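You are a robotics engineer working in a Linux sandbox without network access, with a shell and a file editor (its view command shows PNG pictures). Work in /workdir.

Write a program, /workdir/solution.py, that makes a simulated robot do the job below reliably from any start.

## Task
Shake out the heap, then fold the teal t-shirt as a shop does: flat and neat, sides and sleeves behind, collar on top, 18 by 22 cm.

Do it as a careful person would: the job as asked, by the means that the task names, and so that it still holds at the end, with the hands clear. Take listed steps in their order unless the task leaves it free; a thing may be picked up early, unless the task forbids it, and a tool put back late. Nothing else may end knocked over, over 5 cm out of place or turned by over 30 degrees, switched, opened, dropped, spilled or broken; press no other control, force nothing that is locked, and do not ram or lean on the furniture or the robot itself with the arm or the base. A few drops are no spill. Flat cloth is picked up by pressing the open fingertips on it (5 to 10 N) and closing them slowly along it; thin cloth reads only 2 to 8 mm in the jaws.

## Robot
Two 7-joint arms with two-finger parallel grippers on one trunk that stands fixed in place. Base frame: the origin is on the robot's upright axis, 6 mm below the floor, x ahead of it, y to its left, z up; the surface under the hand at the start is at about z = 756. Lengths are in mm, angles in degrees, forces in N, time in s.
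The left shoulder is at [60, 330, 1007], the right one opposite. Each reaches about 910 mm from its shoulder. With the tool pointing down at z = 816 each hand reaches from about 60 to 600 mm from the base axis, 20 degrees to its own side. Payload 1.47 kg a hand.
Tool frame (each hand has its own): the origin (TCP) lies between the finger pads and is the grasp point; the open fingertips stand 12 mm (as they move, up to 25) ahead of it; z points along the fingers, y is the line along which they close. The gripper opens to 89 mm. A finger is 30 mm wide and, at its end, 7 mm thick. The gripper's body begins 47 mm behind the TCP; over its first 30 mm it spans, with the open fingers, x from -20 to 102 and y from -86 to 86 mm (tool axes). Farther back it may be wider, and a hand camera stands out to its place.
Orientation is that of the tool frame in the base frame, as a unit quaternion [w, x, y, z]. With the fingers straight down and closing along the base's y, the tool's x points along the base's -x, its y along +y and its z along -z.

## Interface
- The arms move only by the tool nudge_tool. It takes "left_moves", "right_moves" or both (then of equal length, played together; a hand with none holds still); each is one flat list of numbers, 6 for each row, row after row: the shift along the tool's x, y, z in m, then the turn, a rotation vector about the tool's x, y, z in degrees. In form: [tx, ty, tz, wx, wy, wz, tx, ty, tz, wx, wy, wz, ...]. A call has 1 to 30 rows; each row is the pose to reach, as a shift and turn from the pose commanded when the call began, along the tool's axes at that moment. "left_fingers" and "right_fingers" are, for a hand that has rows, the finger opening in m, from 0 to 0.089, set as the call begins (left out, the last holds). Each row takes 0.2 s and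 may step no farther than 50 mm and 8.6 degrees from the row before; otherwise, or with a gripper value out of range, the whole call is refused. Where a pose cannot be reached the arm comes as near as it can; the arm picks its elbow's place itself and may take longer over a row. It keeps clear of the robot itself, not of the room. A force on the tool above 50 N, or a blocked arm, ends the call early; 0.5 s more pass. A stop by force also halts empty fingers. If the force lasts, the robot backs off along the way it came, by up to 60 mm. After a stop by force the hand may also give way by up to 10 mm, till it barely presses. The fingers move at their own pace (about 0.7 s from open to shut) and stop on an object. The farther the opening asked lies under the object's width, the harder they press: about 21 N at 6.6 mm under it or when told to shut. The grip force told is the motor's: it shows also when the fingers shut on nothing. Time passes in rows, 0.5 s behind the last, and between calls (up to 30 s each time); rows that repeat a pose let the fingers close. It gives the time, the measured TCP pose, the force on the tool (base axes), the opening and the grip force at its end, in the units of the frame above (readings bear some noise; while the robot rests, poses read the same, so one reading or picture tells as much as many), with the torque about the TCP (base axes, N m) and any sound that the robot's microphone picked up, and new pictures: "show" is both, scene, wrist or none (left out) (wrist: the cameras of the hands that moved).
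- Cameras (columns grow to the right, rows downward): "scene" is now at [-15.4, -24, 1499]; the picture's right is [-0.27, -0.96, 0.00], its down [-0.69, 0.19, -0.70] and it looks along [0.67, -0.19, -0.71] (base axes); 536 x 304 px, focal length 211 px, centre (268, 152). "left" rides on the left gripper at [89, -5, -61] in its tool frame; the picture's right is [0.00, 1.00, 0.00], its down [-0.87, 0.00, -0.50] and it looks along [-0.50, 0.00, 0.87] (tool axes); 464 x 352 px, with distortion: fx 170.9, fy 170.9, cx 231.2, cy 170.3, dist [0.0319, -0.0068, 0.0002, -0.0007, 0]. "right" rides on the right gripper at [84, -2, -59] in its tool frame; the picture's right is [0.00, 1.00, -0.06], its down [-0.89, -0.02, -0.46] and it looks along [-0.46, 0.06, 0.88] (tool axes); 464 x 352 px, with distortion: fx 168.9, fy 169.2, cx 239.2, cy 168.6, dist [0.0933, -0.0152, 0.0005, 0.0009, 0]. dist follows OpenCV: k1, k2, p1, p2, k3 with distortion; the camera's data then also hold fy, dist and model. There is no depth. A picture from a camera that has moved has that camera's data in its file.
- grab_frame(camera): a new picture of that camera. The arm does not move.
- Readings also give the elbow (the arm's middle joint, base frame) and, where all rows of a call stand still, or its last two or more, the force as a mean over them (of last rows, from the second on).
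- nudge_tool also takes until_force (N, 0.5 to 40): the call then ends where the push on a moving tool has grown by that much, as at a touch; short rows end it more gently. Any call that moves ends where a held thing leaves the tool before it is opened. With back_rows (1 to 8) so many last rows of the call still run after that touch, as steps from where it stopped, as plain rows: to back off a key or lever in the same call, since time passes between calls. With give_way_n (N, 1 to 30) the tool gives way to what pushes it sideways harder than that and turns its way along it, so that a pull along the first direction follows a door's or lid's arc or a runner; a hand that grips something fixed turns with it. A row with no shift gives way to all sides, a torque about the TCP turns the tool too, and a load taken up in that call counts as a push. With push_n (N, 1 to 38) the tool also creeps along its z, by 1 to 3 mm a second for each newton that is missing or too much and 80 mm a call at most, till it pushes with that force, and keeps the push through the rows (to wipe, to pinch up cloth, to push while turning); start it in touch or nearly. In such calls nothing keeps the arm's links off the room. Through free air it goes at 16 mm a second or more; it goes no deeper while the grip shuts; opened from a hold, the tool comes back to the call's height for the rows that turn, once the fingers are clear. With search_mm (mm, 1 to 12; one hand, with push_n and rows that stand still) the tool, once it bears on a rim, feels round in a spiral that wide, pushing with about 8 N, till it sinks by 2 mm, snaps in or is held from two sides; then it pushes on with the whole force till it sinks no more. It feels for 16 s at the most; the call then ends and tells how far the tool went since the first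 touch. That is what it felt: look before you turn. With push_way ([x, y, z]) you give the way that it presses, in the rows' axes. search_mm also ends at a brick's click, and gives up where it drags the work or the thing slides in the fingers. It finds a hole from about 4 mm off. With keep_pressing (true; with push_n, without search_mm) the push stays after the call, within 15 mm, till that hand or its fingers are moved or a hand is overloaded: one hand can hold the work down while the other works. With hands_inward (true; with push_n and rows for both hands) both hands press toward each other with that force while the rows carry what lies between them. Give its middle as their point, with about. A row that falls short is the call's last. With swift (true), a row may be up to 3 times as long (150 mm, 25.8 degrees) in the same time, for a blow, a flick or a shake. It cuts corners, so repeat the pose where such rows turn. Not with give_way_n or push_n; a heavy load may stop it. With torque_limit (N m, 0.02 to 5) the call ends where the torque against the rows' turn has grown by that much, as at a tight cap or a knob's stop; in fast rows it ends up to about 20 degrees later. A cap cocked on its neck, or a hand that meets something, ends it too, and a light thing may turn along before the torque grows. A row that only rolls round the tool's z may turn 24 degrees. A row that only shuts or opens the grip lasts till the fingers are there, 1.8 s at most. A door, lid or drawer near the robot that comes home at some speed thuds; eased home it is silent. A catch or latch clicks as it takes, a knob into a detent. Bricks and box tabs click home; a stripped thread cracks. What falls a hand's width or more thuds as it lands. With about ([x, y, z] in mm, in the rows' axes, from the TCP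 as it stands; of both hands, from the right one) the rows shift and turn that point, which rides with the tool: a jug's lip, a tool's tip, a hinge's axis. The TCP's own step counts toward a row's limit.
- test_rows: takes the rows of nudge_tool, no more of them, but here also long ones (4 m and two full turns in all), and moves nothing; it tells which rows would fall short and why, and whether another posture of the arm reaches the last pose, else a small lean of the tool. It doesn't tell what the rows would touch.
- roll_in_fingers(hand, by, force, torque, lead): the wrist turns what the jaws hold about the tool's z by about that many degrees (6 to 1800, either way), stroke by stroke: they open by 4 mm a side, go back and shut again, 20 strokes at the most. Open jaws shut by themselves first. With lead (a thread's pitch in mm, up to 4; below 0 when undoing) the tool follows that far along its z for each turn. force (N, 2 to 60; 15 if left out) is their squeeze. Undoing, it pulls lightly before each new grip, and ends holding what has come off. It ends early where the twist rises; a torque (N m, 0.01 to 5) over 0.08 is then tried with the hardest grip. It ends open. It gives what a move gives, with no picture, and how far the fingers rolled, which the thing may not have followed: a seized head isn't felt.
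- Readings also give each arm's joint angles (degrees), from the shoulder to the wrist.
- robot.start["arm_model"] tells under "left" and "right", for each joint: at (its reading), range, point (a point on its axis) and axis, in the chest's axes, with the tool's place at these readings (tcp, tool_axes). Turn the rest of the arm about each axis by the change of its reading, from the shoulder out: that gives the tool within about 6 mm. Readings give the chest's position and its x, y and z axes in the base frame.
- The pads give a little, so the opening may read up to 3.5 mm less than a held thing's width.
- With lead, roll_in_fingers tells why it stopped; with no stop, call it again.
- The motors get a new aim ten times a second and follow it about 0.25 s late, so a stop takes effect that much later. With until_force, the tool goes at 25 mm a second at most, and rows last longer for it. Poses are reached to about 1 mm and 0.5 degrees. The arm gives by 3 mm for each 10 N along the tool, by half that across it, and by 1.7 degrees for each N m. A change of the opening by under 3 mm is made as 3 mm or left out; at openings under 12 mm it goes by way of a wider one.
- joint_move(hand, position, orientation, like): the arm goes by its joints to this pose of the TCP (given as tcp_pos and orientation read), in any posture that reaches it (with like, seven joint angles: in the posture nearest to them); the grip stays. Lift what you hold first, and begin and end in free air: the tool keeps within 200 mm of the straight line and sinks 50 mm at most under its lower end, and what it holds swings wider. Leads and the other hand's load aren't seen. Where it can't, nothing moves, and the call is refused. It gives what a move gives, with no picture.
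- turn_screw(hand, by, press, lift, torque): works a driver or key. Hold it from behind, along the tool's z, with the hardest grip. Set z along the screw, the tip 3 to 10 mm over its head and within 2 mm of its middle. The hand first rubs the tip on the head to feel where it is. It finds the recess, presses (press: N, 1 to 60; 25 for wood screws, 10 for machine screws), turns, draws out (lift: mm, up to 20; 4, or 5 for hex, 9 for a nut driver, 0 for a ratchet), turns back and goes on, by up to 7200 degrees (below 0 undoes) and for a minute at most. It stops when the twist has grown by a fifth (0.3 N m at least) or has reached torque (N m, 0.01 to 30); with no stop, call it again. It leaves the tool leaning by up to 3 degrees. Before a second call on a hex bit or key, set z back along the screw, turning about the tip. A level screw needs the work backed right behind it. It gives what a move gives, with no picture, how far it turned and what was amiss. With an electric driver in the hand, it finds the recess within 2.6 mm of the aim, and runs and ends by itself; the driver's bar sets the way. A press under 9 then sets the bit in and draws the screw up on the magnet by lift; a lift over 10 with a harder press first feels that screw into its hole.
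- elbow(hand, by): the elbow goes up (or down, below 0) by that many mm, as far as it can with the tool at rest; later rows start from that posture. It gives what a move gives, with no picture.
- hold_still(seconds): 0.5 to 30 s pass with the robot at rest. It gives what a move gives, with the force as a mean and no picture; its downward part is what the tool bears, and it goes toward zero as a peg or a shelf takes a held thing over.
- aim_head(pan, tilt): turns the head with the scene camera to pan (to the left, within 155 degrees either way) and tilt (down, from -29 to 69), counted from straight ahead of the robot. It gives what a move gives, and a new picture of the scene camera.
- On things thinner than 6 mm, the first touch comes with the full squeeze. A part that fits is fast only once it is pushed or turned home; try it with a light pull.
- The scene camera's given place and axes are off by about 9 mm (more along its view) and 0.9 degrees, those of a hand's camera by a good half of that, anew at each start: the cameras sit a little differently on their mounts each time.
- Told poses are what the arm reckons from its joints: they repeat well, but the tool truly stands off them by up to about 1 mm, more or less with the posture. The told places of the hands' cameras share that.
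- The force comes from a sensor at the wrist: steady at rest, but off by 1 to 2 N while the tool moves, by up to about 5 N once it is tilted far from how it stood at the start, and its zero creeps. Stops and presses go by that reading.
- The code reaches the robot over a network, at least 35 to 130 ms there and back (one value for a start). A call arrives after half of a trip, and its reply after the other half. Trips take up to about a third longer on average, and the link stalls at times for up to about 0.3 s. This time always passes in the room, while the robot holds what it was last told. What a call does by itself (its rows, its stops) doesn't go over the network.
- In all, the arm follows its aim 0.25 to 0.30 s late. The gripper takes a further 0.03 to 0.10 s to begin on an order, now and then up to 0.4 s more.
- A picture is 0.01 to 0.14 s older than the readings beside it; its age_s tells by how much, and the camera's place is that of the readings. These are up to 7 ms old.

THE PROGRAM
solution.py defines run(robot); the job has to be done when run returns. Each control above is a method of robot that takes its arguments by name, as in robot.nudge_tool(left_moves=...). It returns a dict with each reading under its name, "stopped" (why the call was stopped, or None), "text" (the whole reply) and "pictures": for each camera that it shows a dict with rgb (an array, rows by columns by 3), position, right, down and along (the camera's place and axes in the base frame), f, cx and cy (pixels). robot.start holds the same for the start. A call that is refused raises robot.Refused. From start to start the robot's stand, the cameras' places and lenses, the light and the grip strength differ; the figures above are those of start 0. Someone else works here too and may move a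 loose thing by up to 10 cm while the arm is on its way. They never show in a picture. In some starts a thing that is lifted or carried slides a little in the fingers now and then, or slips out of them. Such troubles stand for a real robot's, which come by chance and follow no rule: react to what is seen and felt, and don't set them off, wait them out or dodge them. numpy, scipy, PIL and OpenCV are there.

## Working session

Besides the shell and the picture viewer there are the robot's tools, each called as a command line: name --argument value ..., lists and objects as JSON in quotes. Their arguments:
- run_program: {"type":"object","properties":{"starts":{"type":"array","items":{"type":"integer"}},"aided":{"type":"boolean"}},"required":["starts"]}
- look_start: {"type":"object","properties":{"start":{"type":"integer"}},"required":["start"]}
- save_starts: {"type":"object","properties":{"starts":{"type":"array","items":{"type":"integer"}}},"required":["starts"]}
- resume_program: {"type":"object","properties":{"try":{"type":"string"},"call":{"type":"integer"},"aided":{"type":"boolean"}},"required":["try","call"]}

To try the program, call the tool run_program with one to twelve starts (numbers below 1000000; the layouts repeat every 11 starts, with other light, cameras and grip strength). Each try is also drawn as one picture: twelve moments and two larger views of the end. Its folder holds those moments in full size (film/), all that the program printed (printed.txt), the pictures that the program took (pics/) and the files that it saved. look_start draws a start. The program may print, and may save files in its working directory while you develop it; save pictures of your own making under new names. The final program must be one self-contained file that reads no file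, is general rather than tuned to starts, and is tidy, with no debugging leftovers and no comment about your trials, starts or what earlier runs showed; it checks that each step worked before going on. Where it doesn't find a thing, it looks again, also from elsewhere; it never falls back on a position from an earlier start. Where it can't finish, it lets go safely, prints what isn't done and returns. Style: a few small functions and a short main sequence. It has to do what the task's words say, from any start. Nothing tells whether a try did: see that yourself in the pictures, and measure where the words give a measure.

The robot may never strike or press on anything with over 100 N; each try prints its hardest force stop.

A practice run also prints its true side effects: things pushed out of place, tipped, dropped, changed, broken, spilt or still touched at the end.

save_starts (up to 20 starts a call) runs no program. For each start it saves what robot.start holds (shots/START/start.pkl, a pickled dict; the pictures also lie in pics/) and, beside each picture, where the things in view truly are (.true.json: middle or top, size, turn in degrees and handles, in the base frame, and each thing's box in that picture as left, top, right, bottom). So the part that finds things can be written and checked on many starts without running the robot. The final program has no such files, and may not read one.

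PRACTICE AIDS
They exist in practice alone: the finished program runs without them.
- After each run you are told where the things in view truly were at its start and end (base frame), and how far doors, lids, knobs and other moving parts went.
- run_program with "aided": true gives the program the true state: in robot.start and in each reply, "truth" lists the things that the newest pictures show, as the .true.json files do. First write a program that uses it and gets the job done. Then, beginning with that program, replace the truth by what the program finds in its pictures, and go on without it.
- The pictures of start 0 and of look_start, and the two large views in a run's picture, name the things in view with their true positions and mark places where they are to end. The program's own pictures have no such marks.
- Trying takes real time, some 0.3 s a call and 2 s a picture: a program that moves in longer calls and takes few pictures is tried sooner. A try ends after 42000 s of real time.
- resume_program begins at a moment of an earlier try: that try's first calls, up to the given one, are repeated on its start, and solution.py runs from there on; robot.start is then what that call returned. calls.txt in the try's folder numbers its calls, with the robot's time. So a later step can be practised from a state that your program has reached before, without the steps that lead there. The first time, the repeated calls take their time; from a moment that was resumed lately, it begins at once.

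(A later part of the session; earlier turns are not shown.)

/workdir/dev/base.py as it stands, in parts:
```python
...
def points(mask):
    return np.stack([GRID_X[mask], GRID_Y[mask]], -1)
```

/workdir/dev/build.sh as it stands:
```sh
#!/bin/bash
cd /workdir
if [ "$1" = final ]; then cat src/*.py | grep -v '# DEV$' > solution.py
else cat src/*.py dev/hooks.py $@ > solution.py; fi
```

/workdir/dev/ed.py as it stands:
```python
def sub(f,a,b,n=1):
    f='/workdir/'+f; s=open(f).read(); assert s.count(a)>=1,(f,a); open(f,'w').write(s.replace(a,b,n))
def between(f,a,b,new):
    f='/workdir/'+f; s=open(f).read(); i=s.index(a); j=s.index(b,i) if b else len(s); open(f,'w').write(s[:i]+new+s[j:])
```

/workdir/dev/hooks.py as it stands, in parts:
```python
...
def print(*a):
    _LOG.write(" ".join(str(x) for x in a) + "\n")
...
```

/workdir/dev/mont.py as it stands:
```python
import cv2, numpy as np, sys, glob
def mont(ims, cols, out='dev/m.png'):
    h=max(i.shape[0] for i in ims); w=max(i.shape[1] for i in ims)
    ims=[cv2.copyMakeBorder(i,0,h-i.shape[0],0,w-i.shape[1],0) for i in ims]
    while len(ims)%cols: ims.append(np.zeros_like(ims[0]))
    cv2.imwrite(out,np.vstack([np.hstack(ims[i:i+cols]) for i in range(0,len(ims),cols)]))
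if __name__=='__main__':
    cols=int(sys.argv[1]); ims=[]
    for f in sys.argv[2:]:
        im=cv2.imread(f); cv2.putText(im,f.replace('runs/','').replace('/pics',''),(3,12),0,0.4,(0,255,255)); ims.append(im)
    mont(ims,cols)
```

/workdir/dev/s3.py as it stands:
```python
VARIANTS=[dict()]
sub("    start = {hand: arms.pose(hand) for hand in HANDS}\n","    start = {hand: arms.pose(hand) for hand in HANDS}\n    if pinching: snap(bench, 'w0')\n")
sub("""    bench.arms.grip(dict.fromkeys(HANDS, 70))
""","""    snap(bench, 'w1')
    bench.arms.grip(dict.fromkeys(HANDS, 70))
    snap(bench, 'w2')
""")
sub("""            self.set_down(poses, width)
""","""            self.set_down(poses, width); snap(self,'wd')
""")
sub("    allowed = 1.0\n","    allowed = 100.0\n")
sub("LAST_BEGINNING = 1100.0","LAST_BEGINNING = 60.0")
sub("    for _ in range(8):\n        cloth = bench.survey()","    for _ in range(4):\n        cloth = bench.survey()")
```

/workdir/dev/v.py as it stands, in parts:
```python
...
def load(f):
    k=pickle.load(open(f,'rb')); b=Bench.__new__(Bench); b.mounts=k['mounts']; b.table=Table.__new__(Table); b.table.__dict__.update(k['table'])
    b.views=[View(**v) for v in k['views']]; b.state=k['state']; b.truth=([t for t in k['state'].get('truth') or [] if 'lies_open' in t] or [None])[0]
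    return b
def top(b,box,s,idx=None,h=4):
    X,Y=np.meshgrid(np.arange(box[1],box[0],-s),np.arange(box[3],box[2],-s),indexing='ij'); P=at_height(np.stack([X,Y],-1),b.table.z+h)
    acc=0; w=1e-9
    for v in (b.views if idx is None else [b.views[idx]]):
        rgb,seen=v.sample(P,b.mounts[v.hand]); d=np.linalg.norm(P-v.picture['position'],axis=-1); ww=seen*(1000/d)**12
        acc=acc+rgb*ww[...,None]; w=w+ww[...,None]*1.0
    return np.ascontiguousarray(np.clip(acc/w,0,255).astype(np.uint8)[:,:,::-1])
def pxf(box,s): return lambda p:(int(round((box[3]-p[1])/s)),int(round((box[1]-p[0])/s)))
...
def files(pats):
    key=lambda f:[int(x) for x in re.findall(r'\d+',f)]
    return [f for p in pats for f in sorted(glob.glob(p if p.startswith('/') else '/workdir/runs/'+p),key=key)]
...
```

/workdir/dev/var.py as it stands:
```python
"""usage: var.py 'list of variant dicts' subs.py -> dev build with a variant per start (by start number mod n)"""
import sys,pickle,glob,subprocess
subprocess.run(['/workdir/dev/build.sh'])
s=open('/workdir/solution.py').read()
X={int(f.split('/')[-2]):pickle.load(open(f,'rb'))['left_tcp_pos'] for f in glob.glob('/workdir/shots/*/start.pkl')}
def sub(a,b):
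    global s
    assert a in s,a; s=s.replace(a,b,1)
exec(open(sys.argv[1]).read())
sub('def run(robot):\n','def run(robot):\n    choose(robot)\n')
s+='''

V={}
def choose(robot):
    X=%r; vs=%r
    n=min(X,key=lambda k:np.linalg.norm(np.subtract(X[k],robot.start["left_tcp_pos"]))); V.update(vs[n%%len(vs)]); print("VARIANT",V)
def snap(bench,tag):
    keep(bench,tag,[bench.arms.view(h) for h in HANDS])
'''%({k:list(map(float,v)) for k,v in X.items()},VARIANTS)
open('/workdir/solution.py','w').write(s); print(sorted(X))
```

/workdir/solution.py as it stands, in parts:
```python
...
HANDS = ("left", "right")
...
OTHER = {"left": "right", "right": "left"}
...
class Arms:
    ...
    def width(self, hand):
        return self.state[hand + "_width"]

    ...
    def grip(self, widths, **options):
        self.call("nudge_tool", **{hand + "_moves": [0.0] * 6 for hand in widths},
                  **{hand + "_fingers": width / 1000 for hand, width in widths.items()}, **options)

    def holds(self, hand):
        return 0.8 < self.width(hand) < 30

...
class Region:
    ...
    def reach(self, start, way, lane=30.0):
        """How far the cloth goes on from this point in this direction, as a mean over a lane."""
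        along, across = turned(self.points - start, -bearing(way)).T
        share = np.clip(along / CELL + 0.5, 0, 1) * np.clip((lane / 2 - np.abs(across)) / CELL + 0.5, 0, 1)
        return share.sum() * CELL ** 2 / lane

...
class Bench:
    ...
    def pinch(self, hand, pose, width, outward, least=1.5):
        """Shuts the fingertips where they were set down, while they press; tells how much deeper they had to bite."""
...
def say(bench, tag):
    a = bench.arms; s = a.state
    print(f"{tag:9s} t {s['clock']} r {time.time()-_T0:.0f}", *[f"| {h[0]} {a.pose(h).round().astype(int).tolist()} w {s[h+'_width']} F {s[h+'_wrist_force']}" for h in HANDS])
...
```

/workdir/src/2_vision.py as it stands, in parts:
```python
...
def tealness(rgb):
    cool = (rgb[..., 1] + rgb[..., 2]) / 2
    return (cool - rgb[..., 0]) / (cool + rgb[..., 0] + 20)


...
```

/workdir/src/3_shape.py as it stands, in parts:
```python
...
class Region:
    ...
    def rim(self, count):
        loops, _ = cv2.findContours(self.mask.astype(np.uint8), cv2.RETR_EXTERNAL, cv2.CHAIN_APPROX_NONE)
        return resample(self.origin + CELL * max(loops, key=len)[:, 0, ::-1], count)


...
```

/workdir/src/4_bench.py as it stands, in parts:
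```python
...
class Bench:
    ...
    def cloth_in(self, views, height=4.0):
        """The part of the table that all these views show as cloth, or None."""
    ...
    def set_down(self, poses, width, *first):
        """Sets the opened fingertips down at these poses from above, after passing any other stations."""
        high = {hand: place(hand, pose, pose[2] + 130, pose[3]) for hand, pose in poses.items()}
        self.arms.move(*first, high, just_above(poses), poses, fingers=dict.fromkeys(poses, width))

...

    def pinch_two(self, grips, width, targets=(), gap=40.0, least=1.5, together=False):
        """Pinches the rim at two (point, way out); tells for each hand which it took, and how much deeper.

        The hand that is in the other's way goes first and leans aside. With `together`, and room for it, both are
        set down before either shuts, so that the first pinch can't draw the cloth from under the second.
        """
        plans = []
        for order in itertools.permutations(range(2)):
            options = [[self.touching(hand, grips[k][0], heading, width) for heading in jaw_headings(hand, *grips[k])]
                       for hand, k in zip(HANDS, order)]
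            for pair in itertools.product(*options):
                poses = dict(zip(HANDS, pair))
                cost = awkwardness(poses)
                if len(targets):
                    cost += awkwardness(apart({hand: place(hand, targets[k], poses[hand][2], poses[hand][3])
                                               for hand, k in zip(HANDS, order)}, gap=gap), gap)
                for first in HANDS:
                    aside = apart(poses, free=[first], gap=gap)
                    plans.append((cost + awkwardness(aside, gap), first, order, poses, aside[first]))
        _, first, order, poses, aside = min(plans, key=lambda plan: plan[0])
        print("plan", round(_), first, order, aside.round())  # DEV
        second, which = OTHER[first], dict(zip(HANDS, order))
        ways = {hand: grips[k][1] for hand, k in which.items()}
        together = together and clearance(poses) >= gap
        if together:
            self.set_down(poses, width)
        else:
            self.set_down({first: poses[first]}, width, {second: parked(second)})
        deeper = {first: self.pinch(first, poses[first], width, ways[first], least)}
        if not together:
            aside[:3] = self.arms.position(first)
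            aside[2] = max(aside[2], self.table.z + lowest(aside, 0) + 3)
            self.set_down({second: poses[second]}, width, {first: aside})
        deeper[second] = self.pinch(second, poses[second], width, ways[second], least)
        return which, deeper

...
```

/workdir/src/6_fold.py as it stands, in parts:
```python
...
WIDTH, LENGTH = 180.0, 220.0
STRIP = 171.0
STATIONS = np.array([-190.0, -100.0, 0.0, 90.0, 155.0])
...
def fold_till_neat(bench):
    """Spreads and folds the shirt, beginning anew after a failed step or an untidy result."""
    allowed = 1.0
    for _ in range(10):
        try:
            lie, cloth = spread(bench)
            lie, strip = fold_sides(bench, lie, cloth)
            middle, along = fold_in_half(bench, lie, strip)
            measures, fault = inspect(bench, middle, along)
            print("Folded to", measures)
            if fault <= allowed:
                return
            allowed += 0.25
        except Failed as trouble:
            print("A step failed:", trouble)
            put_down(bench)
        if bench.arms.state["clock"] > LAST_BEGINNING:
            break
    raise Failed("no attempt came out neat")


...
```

View /workdir/dev/m2.png

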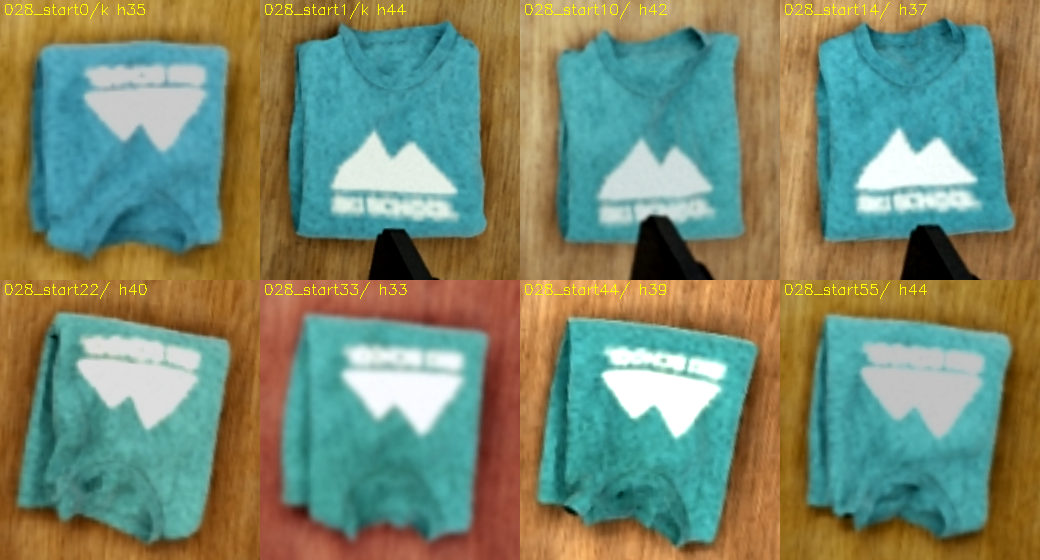

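View /workdir/dev/m.png

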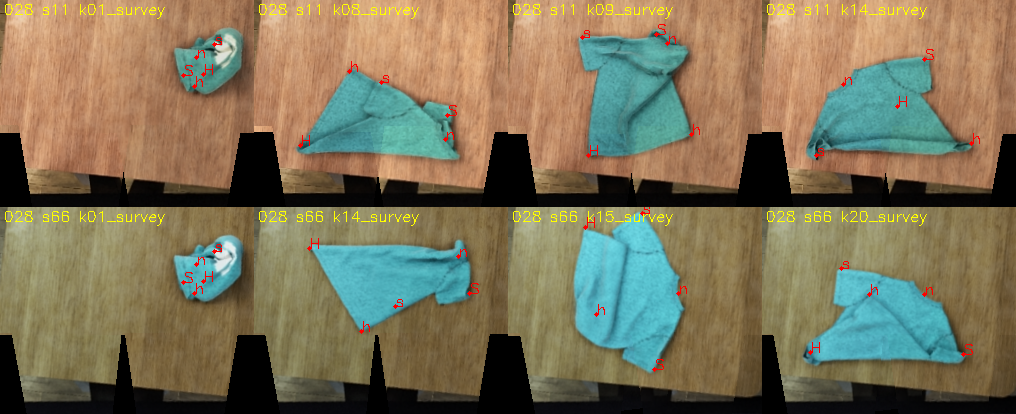

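```bash
cd /workdir; python - <<'E'
import sys; sys.path.insert(0,'/workdir/dev')
from v import *
T=[[],[]]
for s in (0,22,33,44,55):
    f=files([f'028_start{s}/k*_half.pkl'])[-1]; b=load(f); c=np.array(b.truth['centre'][:2])
    b2=load(files([f'028_start{s}/k*_side2.pkl'])[-1]); rim=b2.cloth_in(b2.views).rim(200)
    L=open(f'runs/028_start{s}/log.txt').read(); fl=[l for l in L.split('\n') if l.startswith('folded')][-1]; P=[eval(m)[:2] for m in re.findall(r'[lr] (\[[^]]*\])',fl)]
    print(s,re.findall(r'W \[.*',L)[-1],re.findall(r'half \[.*',L)[-1],P)
    box=(c[0]-135,c[0]+135,c[1]-130,c[1]+130)
    for k in (0,1):
        im=top(b,box,1.0,k,8).astype(float); m=np.median(im[tealness(im[...,::-1])>0.15],axis=0); im=np.clip(138+(im/m.mean()*110-110)*1.7,0,255).astype(np.uint8); px=pxf(box,1.0)
        for p in rim: cv2.circle(im,px(p),1,(255,255,255),-1)
        for p in P: cv2.circle(im,px(p),3,(0,0,255),-1)
        T[k].append(im)
mont(T[0]+T[1],5,'dev/m.png')
E
```

```text
0 W [166. 177. 182. 181. 177.] half [320.  -2.] [[720.0, 70.0], [726.0, -68.0]] [[373.0, 67.0], [370.0, -71.0]] [[373, 69], [370, -72]]
22 W [167. 172. 178. 176. 163.] half [316.   5.] [[724.0, 20.0], [705.0, -109.0]] [[374.0, 63.0], [362.0, -67.0]] [[375, 64], [360, -68]]
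33 W [170. 176. 176. 173. 170.] half [328.  12.] [[726.0, 71.0], [730.0, -63.0]] [[381.0, 76.0], [373.0, -58.0]] [[382, 76], [372, -59]]
44 W [169. 179. 182. 176. 171.] half [328.  14.] [[731.0, 58.0], [730.0, -76.0]] [[386.0, 79.0], [371.0, -55.0]] [[385, 78], [370, -55]]
55 W [164. 179. 183. 179. 176.] half [329.   8.] [[730.0, 52.0], [727.0, -87.0]] [[386.0, 73.0], [373.0, -65.0]] [[386, 74], [371, -68]]
```

View /workdir/dev/m.png

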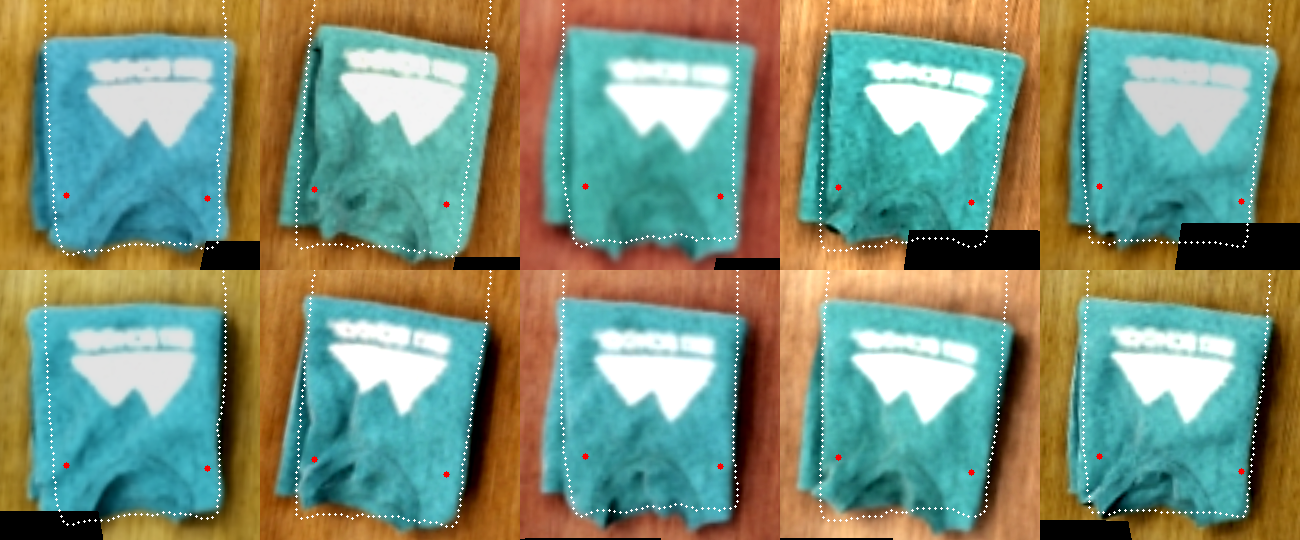

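```bash
cd /workdir && cp -r src dev/old/src_028 && dev/build.sh final && cp solution.py dev/old/final_v13.py && cat > dev/ov.py <<'E'
"""usage: ov.py COLS dirs -> end packet (mean of both views) with the strip's outline before the half fold"""
import sys; sys.path.insert(0,'/workdir/dev')
from v import *
T=[]
for d in files(sys.argv[2:]):
    if not files([d+'/k*_half.pkl']): continue
    b=load(files([d+'/k*_half.pkl'])[-1]); cl=b.cloth_in(b.views); c=cl.points.mean(0)
    b2=load(files([d+'/k*_side2.pkl'])[-1]); st=b2.cloth_in(b2.views); rim=st.rim(200)
    L=open(d+'/log.txt').read(); a=np.array([1. if c[0]>500 else -1.,0]); y=np.array([0,1.])
    print(d.split('start')[1],re.findall(r'W \[.*',L)[-1],re.findall(r'END (.*) fill',L)[-1],'edges out L,R',[round(cl.reach(c+60*a,s*y)-st.reach(c+60*a,s*y)) for s in (1,-1)])
    box=(c[0]-135,c[0]+135,c[1]-125,c[1]+125)
    im=np.hstack([top(b,box,1.0,0,12)[:,:125],top(b,box,1.0,1,12)[:,125:]]).astype(float)
    m=np.median(im[tealness(im[...,::-1])>0.15],axis=0); im=np.clip(138+(im/m.mean()*110-110)*1.7,0,255).astype(np.uint8); px=pxf(box,1.0)
    for p in rim: cv2.circle(im,px(p),1,(255,255,255),-1)
    cv2.putText(im,d.split('start')[1]+(' h%d'%(b.truth['top_z']-b.table.z) if b.truth else ''),(3,14),0,0.5,(0,255,255)); T.append(im)
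mont(T,int(sys.argv[1]),'/workdir/dev/m.png')
E
python dev/ov.py 6 '028_start*' 027_start{3,5,7,9,13,17}
sed -e "s/^VARIANTS=.*/VARIANTS=[dict(how='both'),dict(how='stages')]/" -e "s/range(4)/range(5)/" dev/s3.py > dev/s5.py && cat >> dev/s5.py <<'E'
sub("; snap(self,'wd')\n","""; snap(self,'wd'); say(self,'set')
            if V['how']=='both':
                for hand in HANDS: self.arms.grip({hand: width}, push_n=5)
                say(self,'pressed')
                self.arms.grip(dict.fromkeys(HANDS, 0), push_n=6); say(self,'shut')
                return which, {h: 0 if self.arms.holds(h) and self.arms.width(h)>least else self.pinch(h, poses[h], width, ways[h], least) for h in HANDS}
            else:
                self.arms.grip({second: 52}, push_n=6); self.arms.grip({first: 36}, push_n=6); self.arms.grip({second: 20}, push_n=6)
""")
E
python dev/var.py dev/s5.py; for s in 1 2; do timeout 250 python dev/mock.py $s 1 | tail -2; done
```

```text
0 W [166. 177. 182. 181. 177.] 223 x 192 edges out L,R [20, 1]
1 W [171. 176. 177. 181. 183.] 222 x 190 edges out L,R [11, 3]
10 W [164. 170. 178. 181. 181.] 217 x 178 edges out L,R [14, -8]
14 W [166. 172. 178. 177. 173.] 222 x 183 edges out L,R [11, -4]
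22 W [167. 172. 178. 176. 163.] 216 x 185 edges out L,R [14, 4]
33 W [170. 176. 176. 173. 170.] 220 x 193 edges out L,R [20, -3]
44 W [169. 179. 182. 176. 171.] 220 x 191 edges out L,R [19, -1]
55 W [164. 179. 183. 179. 176.] 217 x 190 edges out L,R [15, -3]
3 W [162. 177. 174. 173. 171.] 220 x 180 edges out L,R [13, 3]
5 W [167. 173. 172. 174. 170.] 230 x 176 edges out L,R [11, -4]
7 W [172. 181. 181. 181. 178.] 223 x 193 edges out L,R [14, -2]
9 W [167. 180. 179. 180. 180.] 222 x 192 edges out L,R [13, -3]
13 W [162. 170. 172. 165. 162.] 212 x 175 edges out L,R [17, -12]
17 W [168. 176. 179. 182. 176.] 220 x 190 edges out L,R [16, 5]
[0, 1, 2, 3, 4, 5, 6, 7, 8, 9, 10, 11, 12, 13, 14, 15, 16, 17, 18, 19]
Folded to 179 by 220 mm, 35 mm high, filling 99% of that rectangle

Folded to 178 by 218 mm, 35 mm high, filling 100% of that rectangle
```

run_program --starts '[0,22,33,55,2,3,4,5,6,7,8,9]' --aided true

```text
start 0: the program ran to its end; ended at 168 s after 107 calls; force stops 0; side effects: none; picture: runs/029_start0/film.png
truly, at the start (base frame, mm): teal t-shirt middle [614.0, -243.0, 793.0], its own corners (two of the hem, then the upper outer ends) [[540.0, -202.0, 757.0], [579.0, -228.0, 758.0], [669.0, -261.0, 757.0], [576.0, -170.0, 757.0]], the middle of its top edge [630.0, -207.0, 757.0], 17% lying open
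truly, at the end (base frame, mm): teal t-shirt middle [431.0, 11.0, 769.0], its own corners (two of the hem, then the upper outer ends) [[344.0, -14.0, 766.0], [334.0, 48.0, 765.0], [417.0, -25.0, 769.0], [422.0, 7.0, 760.0]], the middle of its top edge [323.0, 13.0, 757.0], 26% lying open

start 22: the program ran to its end; ended at 163 s after 101 calls; force stops 0; side effects: none; picture: runs/029_start22/film.png
truly, at the start (base frame, mm): teal t-shirt middle [615.0, -243.0, 793.0], its own corners (two of the hem, then the upper outer ends) [[541.0, -202.0, 757.0], [579.0, -228.0, 758.0], [669.0, -261.0, 757.0], [576.0, -170.0, 757.0]], the middle of its top edge [630.0, -207.0, 757.0], 17% lying open
truly, at the end (base frame, mm): teal t-shirt middle [428.0, 3.0, 769.0], its own corners (two of the hem, then the upper outer ends) [[336.0, -29.0, 769.0], [329.0, 25.0, 772.0], [417.0, -37.0, 775.0], [402.0, 26.0, 763.0]], the middle of its top edge [325.0, 14.0, 768.0], 25% lying open

start 33: the program ran to its end; ended at 163 s after 102 calls; force stops 0; side effects: none; picture: runs/029_start33/film.png
truly, at the start (base frame, mm): teal t-shirt middle [615.0, -243.0, 793.0], its own corners (two of the hem, then the upper outer ends) [[541.0, -202.0, 757.0], [579.0, -228.0, 758.0], [669.0, -261.0, 757.0], [576.0, -170.0, 757.0]], the middle of its top edge [630.0, -207.0, 757.0], 17% lying open
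truly, at the end (base frame, mm): teal t-shirt middle [427.0, 9.0, 768.0], its own corners (two of the hem, then the upper outer ends) [[341.0, -17.0, 763.0], [327.0, 23.0, 766.0], [418.0, -34.0, 770.0], [425.0, 30.0, 763.0]], the middle of its top edge [322.0, 18.0, 761.0], 27% lying open

start 55: the program ran to its end; ended at 161 s after 104 calls; force stops 0; side effects: none; picture: runs/029_start55/film.png
truly, at the start (base frame, mm): teal t-shirt middle [615.0, -243.0, 793.0], its own corners (two of the hem, then the upper outer ends) [[541.0, -202.0, 757.0], [579.0, -228.0, 758.0], [669.0, -261.0, 757.0], [576.0, -170.0, 757.0]], the middle of its top edge [630.0, -207.0, 757.0], 17% lying open
truly, at the end (base frame, mm): teal t-shirt middle [435.0, 1.0, 768.0], its own corners (two of the hem, then the upper outer ends) [[341.0, -21.0, 765.0], [344.0, 48.0, 766.0], [421.0, -31.0, 767.0], [431.0, -5.0, 766.0]], the middle of its top edge [333.0, 13.0, 759.0], 26% lying open

start 2: the program ran to its end; ended at 146 s after 91 calls; force stops 0; side effects: none; picture: runs/029_start2/film.png
truly, at the start (base frame, mm): teal t-shirt middle [616.0, -117.0, 785.0], its own corners (two of the hem, then the upper outer ends) [[536.0, -133.0, 753.0], [606.0, -112.0, 753.0], [673.0, -211.0, 753.0], [550.0, -49.0, 753.0]], the middle of its top edge [703.0, -129.0, 755.0], 20% lying open
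truly, at the end (base frame, mm): teal t-shirt middle [605.0, -4.0, 766.0], its own corners (two of the hem, then the upper outer ends) [[700.0, 4.0, 768.0], [685.0, -24.0, 761.0], [626.0, 37.0, 765.0], [602.0, -16.0, 757.0]], the middle of its top edge [720.0, 0.0, 763.0], 26% lying open

start 3: the program ran to its end; ended at 173 s after 94 calls; force stops 0; side effects: none; picture: runs/029_start3/film.png
truly, at the start (base frame, mm): teal t-shirt middle [616.0, -201.0, 790.0], its own corners (two of the hem, then the upper outer ends) [[535.0, -198.0, 758.0], [607.0, -194.0, 758.0], [650.0, -306.0, 758.0], [568.0, -119.0, 758.0]], the middle of its top edge [698.0, -233.0, 760.0], 20% lying open
truly, at the end (base frame, mm): teal t-shirt middle [653.0, -8.0, 770.0], its own corners (two of the hem, then the upper outer ends) [[741.0, -3.0, 767.0], [737.0, -30.0, 767.0], [667.0, 47.0, 779.0], [659.0, -42.0, 767.0]], the middle of its top edge [764.0, -16.0, 770.0], 25% lying open

start 4: the program ran to its end; ended at 148 s after 91 calls; force stops 0; side effects: none; picture: runs/029_start4/film.png
truly, at the start (base frame, mm): teal t-shirt middle [600.0, -184.0, 792.0], its own corners (two of the hem, then the upper outer ends) [[519.0, -192.0, 760.0], [590.0, -179.0, 760.0], [646.0, -284.0, 760.0], [542.0, -109.0, 760.0]], the middle of its top edge [685.0, -206.0, 762.0], 20% lying open
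truly, at the end (base frame, mm): teal t-shirt middle [604.0, 1.0, 772.0], its own corners (two of the hem, then the upper outer ends) [[698.0, -4.0, 775.0], [687.0, -24.0, 768.0], [616.0, 28.0, 771.0], [605.0, -56.0, 768.0]], the middle of its top edge [717.0, 0.0, 761.0], 25% lying open

start 5: the program ran to its end; ended at 147 s after 94 calls; force stops 0; side effects: none; picture: runs/029_start5/film.png
truly, at the start (base frame, mm): teal t-shirt middle [609.0, -190.0, 780.0], its own corners (two of the hem, then the upper outer ends) [[690.0, -179.0, 748.0], [619.0, -195.0, 748.0], [559.0, -92.0, 748.0], [670.0, -263.0, 748.0]], the middle of its top edge [523.0, -172.0, 750.0], 20% lying open
truly, at the end (base frame, mm): teal t-shirt middle [618.0, -13.0, 761.0], its own corners (two of the hem, then the upper outer ends) [[710.0, -7.0, 757.0], [703.0, -40.0, 757.0], [623.0, 23.0, 761.0], [632.0, -49.0, 758.0]], the middle of its top edge [726.0, -23.0, 749.0], 25% lying open

start 6: the program ran to its end; ended at 147 s after 92 calls; force stops 0; side effects: none; picture: runs/029_start6/film.png
truly, at the start (base frame, mm): teal t-shirt middle [602.0, -182.0, 780.0], its own corners (two of the hem, then the upper outer ends) [[682.0, -170.0, 748.0], [612.0, -187.0, 748.0], [551.0, -84.0, 748.0], [663.0, -254.0, 748.0]], the middle of its top edge [516.0, -164.0, 750.0], 20% lying open
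truly, at the end (base frame, mm): teal t-shirt middle [609.0, -2.0, 760.0], its own corners (two of the hem, then the upper outer ends) [[703.0, 25.0, 766.0], [689.0, -26.0, 756.0], [623.0, 44.0, 760.0], [633.0, -67.0, 761.0]], the middle of its top edge [721.0, 6.0, 751.0], 25% lying open

start 7: the program ran to its end; ended at 183 s after 115 calls; force stops 0; side effects: none; picture: runs/029_start7/film.png
truly, at the start (base frame, mm): teal t-shirt middle [602.0, -129.0, 782.0], its own corners (two of the hem, then the upper outer ends) [[523.0, -144.0, 751.0], [592.0, -125.0, 751.0], [658.0, -225.0, 750.0], [539.0, -60.0, 750.0]], the middle of its top edge [690.0, -143.0, 752.0], 20% lying open
truly, at the end (base frame, mm): teal t-shirt middle [594.0, -6.0, 763.0], its own corners (two of the hem, then the upper outer ends) [[682.0, 8.0, 767.0], [675.0, -53.0, 760.0], [607.0, 43.0, 764.0], [589.0, -37.0, 755.0]], the middle of its top edge [704.0, -11.0, 751.0], 26% lying open

start 8: the program ran to its end; ended at 167 s after 102 calls; force stops 0; side effects: none; picture: runs/029_start8/film.png
truly, at the start (base frame, mm): teal t-shirt middle [572.0, -233.0, 788.0], its own corners (two of the hem, then the upper outer ends) [[653.0, -230.0, 756.0], [581.0, -239.0, 756.0], [532.0, -130.0, 756.0], [624.0, -311.0, 756.0]], the middle of its top edge [488.0, -205.0, 758.0], 20% lying open
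truly, at the end (base frame, mm): teal t-shirt middle [609.0, 3.0, 768.0], its own corners (two of the hem, then the upper outer ends) [[701.0, 31.0, 768.0], [691.0, -33.0, 766.0], [618.0, 18.0, 775.0], [601.0, -10.0, 760.0]], the middle of its top edge [720.0, 19.0, 764.0], 27% lying open

start 9: the program ran to its end; ended at 161 s after 94 calls; force stops 0; side effects: none; picture: runs/029_start9/film.png
truly, at the start (base frame, mm): teal t-shirt middle [561.0, -248.0, 780.0], its own corners (two of the hem, then the upper outer ends) [[642.0, -248.0, 748.0], [570.0, -255.0, 748.0], [524.0, -144.0, 748.0], [611.0, -328.0, 748.0]], the middle of its top edge [478.0, -218.0, 750.0], 20% lying open
truly, at the end (base frame, mm): teal t-shirt middle [588.0, -5.0, 760.0], its own corners (two of the hem, then the upper outer ends) [[683.0, 24.0, 762.0], [666.0, -33.0, 755.0], [594.0, 17.0, 768.0], [590.0, -41.0, 759.0]], the middle of its top edge [701.0, 3.0, 748.0], 26% lying open
```

```bash
cd /workdir && python dev/ov.py 6 029_start{0,22,2,4,6,8,33,55,3,5,7,9}; python - <<'E'
import re
for s in (0,22,2,4,6,8,33,55,3,5,7,9):
    L=open(f'/workdir/runs/029_start{s}/log.txt').read(); L=L[L.rindex('\nhalf'):]
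    print(s,*[l[:3]+' '+l.split()[2]+' '+'/'.join(f"{w}:{f}" for w,f in re.findall(r' w (\S+) F \[.*?, (-?[\d.]+)\]',l)) for l in L.split('\n') if re.match('set|pressed|shut|folded',l)],'MISS'*L.count('MISSED'),sep=' | ')
E
```

```text
0 W [168. 176. 179. 180. 176.] 221 x 188 edges out L,R [17, 2]
22 W [162. 170. 180. 179. 170.] 215 x 184 edges out L,R [11, 0]
2 W [167. 170. 171. 175. 171.] 224 x 176 edges out L,R [1, 1]
4 W [163. 169. 169. 168. 161.] 225 x 173 edges out L,R [1, 1]
6 W [167. 172. 175. 176. 170.] 228 x 176 edges out L,R [-1, 4]
8 W [184. 184. 180. 177. 174.] 228 x 194 edges out L,R [0, 3]
33 W [160. 177. 182. 176. 170.] 222 x 185 edges out L,R [7, 6]
55 W [179. 186. 185. 178. 170.] 222 x 192 edges out L,R [8, 1]
3 W [161. 174. 170. 169. 161.] 224 x 178 edges out L,R [5, 3]
5 W [165. 173. 177. 179. 177.] 218 x 182 edges out L,R [2, 3]
7 W [162. 175. 175. 173. 169.] 221 x 191 edges out L,R [6, 10]
9 W [165. 176. 173. 173. 166.] 224 x 180 edges out L,R [2, 0]
0 | set 139.6 68.0:3.0/68.0:2.4 | pre 141.3 68.4:3.5/68.4:3.0 | shu 146.9 6.8:5.7/6.8:5.8 | fol 149.8 6.8:1.0/6.5:0.7 | 
22 | set 144.7 68.0:1.7/68.0:2.6 | pre 146.5 68.4:3.6/68.8:4.4 | shu 149.1 5.9:5.9/5.2:6.1 | fol 151.3 5.6:0.9/4.9:1.0 | 
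2 | set 119.3 68.0:4.4/68.5:4.1 | pre 120.9 68.0:4.5/68.5:4.0 | shu 126.4 4.3:5.8/8.0:5.6 | fol 129.3 4.1:0.1/6.9:0.4 | 
4 | set 127.3 68.5:3.2/68.0:3.6 | pre 129.1 68.5:4.2/68.0:3.6 | shu 131.5 6.1:6.6/7.1:6.0 | fol 134.7 5.7:0.8/5.2:0.9 | 
6 | set 121.2 68.4:2.8/68.4:4.1 | pre 123.0 68.4:3.9/68.4:4.5 | shu 128.6 6.3:6.0/6.3:6.5 | fol 130.7 4.8:1.1/5.1:1.7 | 
8 | set 138.5 67.9:3.1/69.3:7.0 | pre 140.5 68.2:4.2/68.9:5.7 | shu 146.2 6.6:5.4/5.9:6.1 | fol 149.5 6.3:0.1/5.2:0.7 | 
33 | set 140.1 67.8:2.7/67.5:1.7 | fol 150.0 3.8:1.7/6.7:0.8 | 
55 | set 130.3 68.4:2.2/68.0:4.5 | fol 148.2 7.2:0.4/6.5:0.8 | 
3 | set 136.1 68.5:4.6/68.1:2.8 | fol 150.6 4.8:0.3/6.7:0.7 | 
5 | set 115.4 68.0:4.1/68.0:3.4 | fol 125.8 5.2:0.0/4.8:0.2 | 
7 | set 148.9 68.1:3.2/67.6:3.4 | fol 163.5 5.3:1.5/4.8:0.8 | 
9 | set 134.8 68.0:2.8/68.4:4.9 | fol 144.7 4.4:1.3/5.3:1.4 | 
```

View /workdir/dev/m.png

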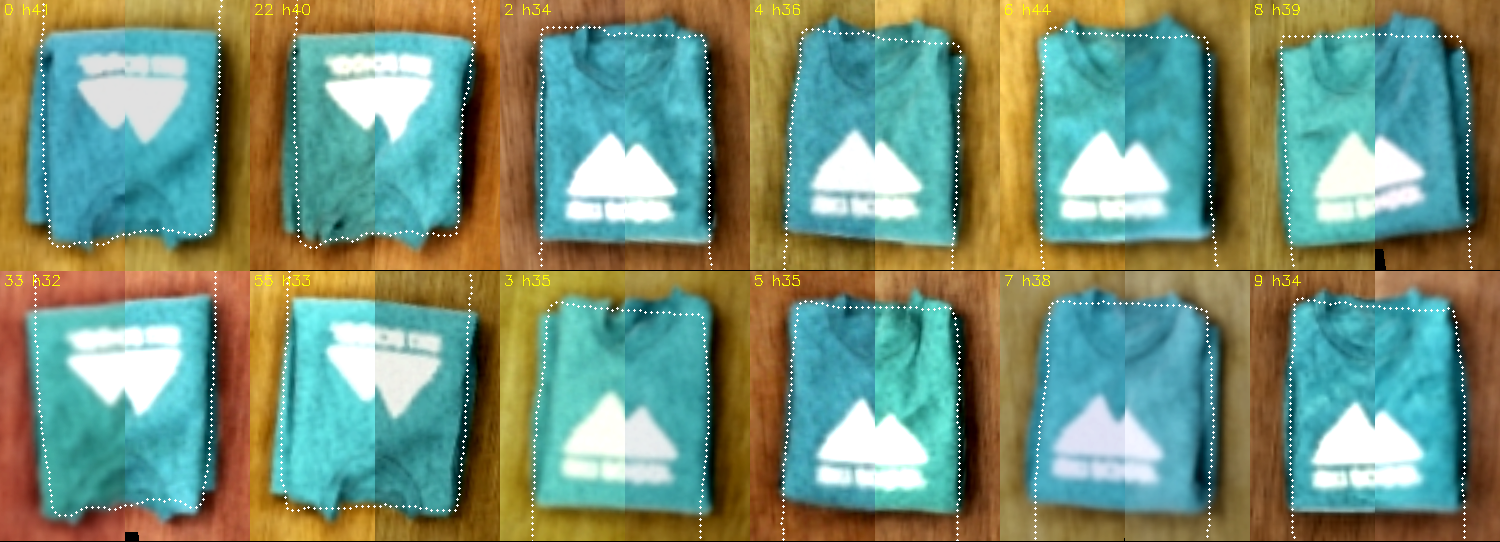

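```bash
cd /workdir && PYTHONPATH=dev python - <<'E'
from ed import *
f='src/4_bench.py'
sub(f,"""            self.set_down(poses, width)
""","""            self.set_down(poses, width)
            for hand, part in ((second, 0.76), (first, 0.53), (second, 0.3)):
                self.arms.grip({hand: part * width}, push_n=6)
""")
sub(f,"""        set down before either shuts, so that the first pinch can't draw the cloth from under the second.
""","""        set down at once and shut by turns, so that neither pulls the cloth askew.
""")
f='src/6_fold.py'
sub(f,"STRIP = 171.0","STRIP = 169.0")
sub(f,"allowed += 0.25","allowed += 0.15")
E
python - <<'E'
s=open('/workdir/src/4_bench.py').read()
a=s.index("        plans = []\n"); b=s.index("        second, which = OTHER[first]")
body=s[a:b]
s=s[:a]+"        first, order, poses, aside = self.plan_pinches(grips, width, targets, gap)\n"+s[b:]
body=body[:body.index("        _, first, order")]+"        return min(plans, key=lambda plan: plan[0])[1:]\n"
s=s.replace("    def pinch_two(",'''    def plan_pinches(self, grips, width, targets, gap):
        """The easiest way to take two grips: the first hand, whose is which, their poses, and the first's aside."""
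'''+body+"\n    def pinch_two(")
open('/workdir/src/4_bench.py','w').write(s)
E
sed -n '/def plan_pinches/,/def let_go/p' src/4_bench.py
dev/build.sh && for f in 0 1; do timeout 250 python dev/mock.py 1 $f | tail -2; done; dev/build.sh final; awk 'length>120{print FILENAME": "FNR": "length}' solution.py; grep -n "keep(\|say(\|note_\|DEV\|open(\|snap(\|V\[" solution.py; python -c "import ast;ast.parse(open('solution.py').read())"; cp solution.py dev/old/final_v14.py; cp -r src dev/old/src_030; md5sum solution.py
```

```text
    def plan_pinches(self, grips, width, targets, gap):
        """The easiest way to take two grips: the first hand, whose is which, their poses, and the first's aside."""
        plans = []
        for order in itertools.permutations(range(2)):
            options = [[self.touching(hand, grips[k][0], heading, width) for heading in jaw_headings(hand, *grips[k])]
                       for hand, k in zip(HANDS, order)]
            for pair in itertools.product(*options):
                poses = dict(zip(HANDS, pair))
                cost = awkwardness(poses)
                if len(targets):
                    cost += awkwardness(apart({hand: place(hand, targets[k], poses[hand][2], poses[hand][3])
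                                               for hand, k in zip(HANDS, order)}, gap=gap), gap)
                for first in HANDS:
                    aside = apart(poses, free=[first], gap=gap)
                    plans.append((cost + awkwardness(aside, gap), first, order, poses, aside[first]))
        return min(plans, key=lambda plan: plan[0])[1:]

    def pinch_two(self, grips, width, targets=(), gap=40.0, least=1.5, together=False):
        """Pinches the rim at two (point, way out); tells for each hand which it took, and how much deeper.

        The hand that is in the other's way goes first and leans aside. With `together`, and room for it, both are
        set down at once and shut by turns, so that neither pulls the cloth askew.
        """
        first, order, poses, aside = self.plan_pinches(grips, width, targets, gap)
        second, which = OTHER[first], dict(zip(HANDS, order))
        ways = {hand: grips[k][1] for hand, k in which.items()}
        together = together and clearance(poses) >= gap
        if together:
            self.set_down(poses, width)
            for hand, part in ((second, 0.76), (first, 0.53), (second, 0.3)):
                self.arms.grip({hand: part * width}, push_n=6)
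        else:
            self.set_down({first: poses[first]}, width, {second: parked(second)})
        deeper = {first: self.pinch(first, poses[first], width, ways[first], least)}
        if not together:
            aside[:3] = self.arms.position(first)
            aside[2] = max(aside[2], self.table.z + lowest(aside, 0) + 3)
            self.set_down({second: poses[second]}, width, {first: aside})
        deeper[second] = self.pinch(second, poses[second], width, ways[second], least)
        return which, deeper

    def let_go(self, *hands, width=40.0):
Folded to 178 by 218 mm, 35 mm high, filling 100% of that rectangle

Folded to 179 by 220 mm, 35 mm high, filling 99% of that rectangle

a1dd3445ee837a16f313986b3e940a05  solution.py
```

run_program --starts '[78,79,80,81,82,83,84,85,86,87,89,110]'

```text
start 78: the program ran to its end; ended at 158 s after 87 calls; force stops 0; side effects: none; picture: runs/030_start78/film.png
truly, at the start (base frame, mm): teal t-shirt middle [576.0, -271.0, 787.0], its own corners (two of the hem, then the upper outer ends) [[495.0, -270.0, 755.0], [567.0, -265.0, 755.0], [610.0, -376.0, 755.0], [528.0, -190.0, 755.0]], the middle of its top edge [659.0, -303.0, 757.0], 20% lying open
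truly, at the end (base frame, mm): teal t-shirt middle [630.0, -9.0, 768.0], its own corners (two of the hem, then the upper outer ends) [[717.0, -10.0, 767.0], [702.0, -23.0, 762.0], [653.0, 24.0, 769.0], [621.0, -17.0, 759.0]], the middle of its top edge [733.0, 17.0, 757.0], 24% lying open
Folded to 174 by 222 mm, 34 mm high, filling 93% of that rectangle

start 79: the program ran to its end; ended at 146 s after 86 calls; force stops 0; side effects: none; picture: runs/030_start79/film.png
truly, at the start (base frame, mm): teal t-shirt middle [616.0, -117.0, 785.0], its own corners (two of the hem, then the upper outer ends) [[536.0, -133.0, 753.0], [606.0, -112.0, 753.0], [673.0, -211.0, 753.0], [550.0, -49.0, 753.0]], the middle of its top edge [703.0, -129.0, 755.0], 20% lying open
truly, at the end (base frame, mm): teal t-shirt middle [620.0, 0.0, 766.0], its own corners (two of the hem, then the upper outer ends) [[701.0, -1.0, 764.0], [694.0, -54.0, 768.0], [628.0, 52.0, 771.0], [639.0, -5.0, 757.0]], the middle of its top edge [734.0, -4.0, 754.0], 26% lying open
Folded to 181 by 222 mm, 40 mm high, filling 92% of that rectangle

start 80: the program ran to its end; ended at 160 s after 88 calls; force stops 0; side effects: none; picture: runs/030_start80/film.png
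truly, at the start (base frame, mm): teal t-shirt middle [616.0, -201.0, 790.0], its own corners (two of the hem, then the upper outer ends) [[535.0, -198.0, 758.0], [607.0, -194.0, 758.0], [650.0, -306.0, 758.0], [568.0, -119.0, 758.0]], the middle of its top edge [698.0, -233.0, 760.0], 20% lying open
truly, at the end (base frame, mm): teal t-shirt middle [651.0, -3.0, 770.0], its own corners (two of the hem, then the upper outer ends) [[744.0, 18.0, 777.0], [733.0, -30.0, 766.0], [671.0, 53.0, 770.0], [668.0, -73.0, 767.0]], the middle of its top edge [761.0, 4.0, 772.0], 25% lying open
Folded to 181 by 225 mm, 38 mm high, filling 90% of that rectangle

start 81: the program ran to its end; ended at 158 s after 85 calls; force stops 0; side effects: none; picture: runs/030_start81/film.png
truly, at the start (base frame, mm): teal t-shirt middle [600.0, -184.0, 792.0], its own corners (two of the hem, then the upper outer ends) [[519.0, -192.0, 760.0], [590.0, -179.0, 760.0], [646.0, -284.0, 760.0], [542.0, -109.0, 760.0]], the middle of its top edge [685.0, -206.0, 762.0], 20% lying open
truly, at the end (base frame, mm): teal t-shirt middle [608.0, 2.0, 773.0], its own corners (two of the hem, then the upper outer ends) [[702.0, 15.0, 769.0], [694.0, -24.0, 769.0], [611.0, 39.0, 781.0], [600.0, 7.0, 768.0]], the middle of its top edge [722.0, -1.0, 761.0], 24% lying open
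Folded to 174 by 223 mm, 34 mm high, filling 94% of that rectangle

start 82: the program ran to its end; ended at 157 s after 86 calls; force stops 0; side effects: none; picture: runs/030_start82/film.png
truly, at the start (base frame, mm): teal t-shirt middle [609.0, -191.0, 780.0], its own corners (two of the hem, then the upper outer ends) [[690.0, -179.0, 748.0], [619.0, -196.0, 748.0], [559.0, -92.0, 748.0], [670.0, -263.0, 748.0]], the middle of its top edge [523.0, -172.0, 750.0], 20% lying open
truly, at the end (base frame, mm): teal t-shirt middle [620.0, -10.0, 760.0], its own corners (two of the hem, then the upper outer ends) [[709.0, 1.0, 756.0], [702.0, -37.0, 755.0], [625.0, 20.0, 760.0], [627.0, -19.0, 756.0]], the middle of its top edge [733.0, -13.0, 748.0], 26% lying open
Folded to 180 by 224 mm, 33 mm high, filling 91% of that rectangle

start 83: the program ran to its end; ended at 142 s after 86 calls; force stops 0; side effects: none; picture: runs/030_start83/film.png
truly, at the start (base frame, mm): teal t-shirt middle [602.0, -182.0, 780.0], its own corners (two of the hem, then the upper outer ends) [[682.0, -170.0, 748.0], [612.0, -187.0, 748.0], [551.0, -84.0, 748.0], [663.0, -254.0, 748.0]], the middle of its top edge [516.0, -164.0, 750.0], 20% lying open
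truly, at the end (base frame, mm): teal t-shirt middle [614.0, 9.0, 761.0], its own corners (two of the hem, then the upper outer ends) [[709.0, 43.0, 762.0], [695.0, -32.0, 758.0], [629.0, 38.0, 764.0], [609.0, 21.0, 752.0]], the middle of its top edge [723.0, 19.0, 750.0], 27% lying open
Folded to 188 by 217 mm, 39 mm high, filling 93% of that rectangle

start 84: the program ran to its end; ended at 412 s after 222 calls; force stops 0; side effects: none; picture: runs/030_start84/film.png
truly, at the start (base frame, mm): teal t-shirt middle [602.0, -129.0, 782.0], its own corners (two of the hem, then the upper outer ends) [[523.0, -144.0, 751.0], [592.0, -125.0, 751.0], [658.0, -225.0, 750.0], [539.0, -60.0, 750.0]], the middle of its top edge [690.0, -143.0, 752.0], 20% lying open
truly, at the end (base frame, mm): teal t-shirt middle [596.0, 0.0, 763.0], its own corners (two of the hem, then the upper outer ends) [[683.0, 15.0, 765.0], [687.0, -17.0, 761.0], [611.0, 54.0, 768.0], [591.0, 30.0, 754.0]], the middle of its top edge [704.0, -3.0, 759.0], 25% lying open
Folded to 178 by 224 mm, 42 mm high, filling 88% of that rectangle
Folded to 178 by 218 mm, 36 mm high, filling 92% of that rectangle

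start 85: the program ran to its end; ended at 149 s after 85 calls; force stops 0; side effects: none; picture: runs/030_start85/film.png
truly, at the start (base frame, mm): teal t-shirt middle [572.0, -233.0, 788.0], its own corners (two of the hem, then the upper outer ends) [[653.0, -230.0, 756.0], [581.0, -239.0, 756.0], [532.0, -130.0, 756.0], [624.0, -311.0, 756.0]], the middle of its top edge [488.0, -205.0, 758.0], 20% lying open
truly, at the end (base frame, mm): teal t-shirt middle [621.0, -24.0, 769.0], its own corners (two of the hem, then the upper outer ends) [[709.0, -17.0, 764.0], [699.0, -42.0, 766.0], [638.0, 3.0, 774.0], [620.0, -35.0, 761.0]], the middle of its top edge [731.0, -19.0, 757.0], 25% lying open
Folded to 174 by 224 mm, 30 mm high, filling 92% of that rectangle

start 86: the program ran to its end; ended at 145 s after 85 calls; force stops 0; side effects: none; picture: runs/030_start86/film.png
truly, at the start (base frame, mm): teal t-shirt middle [561.0, -248.0, 780.0], its own corners (two of the hem, then the upper outer ends) [[642.0, -248.0, 748.0], [570.0, -255.0, 748.0], [524.0, -144.0, 748.0], [611.0, -328.0, 748.0]], the middle of its top edge [478.0, -218.0, 750.0], 20% lying open
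truly, at the end (base frame, mm): teal t-shirt middle [608.0, -7.0, 761.0], its own corners (two of the hem, then the upper outer ends) [[695.0, 11.0, 760.0], [688.0, -24.0, 755.0], [619.0, 23.0, 765.0], [619.0, 7.0, 752.0]], the middle of its top edge [725.0, -3.0, 748.0], 26% lying open
Folded to 183 by 233 mm, 33 mm high, filling 91% of that rectangle

start 87: the program ran to its end; ended at 164 s after 94 calls; force stops 0; side effects: none; picture: runs/030_start87/film.png
truly, at the start (base frame, mm): teal t-shirt middle [593.0, -212.0, 785.0], its own corners (two of the hem, then the upper outer ends) [[512.0, -217.0, 753.0], [583.0, -206.0, 753.0], [636.0, -314.0, 753.0], [538.0, -135.0, 753.0]], the middle of its top edge [678.0, -237.0, 755.0], 20% lying open
truly, at the end (base frame, mm): teal t-shirt middle [615.0, -14.0, 765.0], its own corners (two of the hem, then the upper outer ends) [[711.0, -28.0, 760.0], [699.0, -39.0, 761.0], [634.0, 18.0, 775.0], [627.0, -80.0, 760.0]], the middle of its top edge [727.0, 11.0, 762.0], 25% lying open
Folded to 170 by 220 mm, 30 mm high, filling 93% of that rectangle

start 89: the program ran to its end; ended at 350 s after 210 calls; force stops 0; side effects: none; picture: runs/030_start89/film.png
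truly, at the start (base frame, mm): teal t-shirt middle [576.0, -271.0, 787.0], its own corners (two of the hem, then the upper outer ends) [[495.0, -270.0, 755.0], [567.0, -265.0, 755.0], [610.0, -376.0, 755.0], [528.0, -190.0, 755.0]], the middle of its top edge [659.0, -303.0, 757.0], 20% lying open
truly, at the end (base frame, mm): teal t-shirt middle [622.0, 4.0, 768.0], its own corners (two of the hem, then the upper outer ends) [[718.0, 46.0, 770.0], [705.0, -19.0, 765.0], [639.0, 35.0, 773.0], [636.0, 7.0, 759.0]], the middle of its top edge [733.0, 9.0, 756.0], 25% lying open
Folded to 172 by 220 mm, 39 mm high, filling 94% of that rectangle

start 110: the program ran to its end; ended at 435 s after 248 calls; force stops 0; side effects: none; picture: runs/030_start110/film.png
truly, at the start (base frame, mm): teal t-shirt middle [615.0, -243.0, 793.0], its own corners (two of the hem, then the upper outer ends) [[541.0, -202.0, 757.0], [579.0, -228.0, 758.0], [669.0, -261.0, 757.0], [576.0, -170.0, 757.0]], the middle of its top edge [630.0, -207.0, 757.0], 17% lying open
truly, at the end (base frame, mm): teal t-shirt middle [433.0, -8.0, 769.0], its own corners (two of the hem, then the upper outer ends) [[337.0, -19.0, 764.0], [339.0, 23.0, 765.0], [396.0, 0.0, 768.0], [419.0, 19.0, 762.0]], the middle of its top edge [330.0, -10.0, 761.0], 25% lying open
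Folded to 184 by 219 mm, 34 mm high, filling 91% of that rectangle
```

```bash
cd /workdir; python dev/fin.py 6 030 -n && python -c "
import cv2; im=cv2.imread('dev/m.png'); cv2.imwrite('dev/m.png',cv2.resize(im,None,fx=0.85,fy=0.85,interpolation=cv2.INTER_AREA))"
```

```text
(no output)
```

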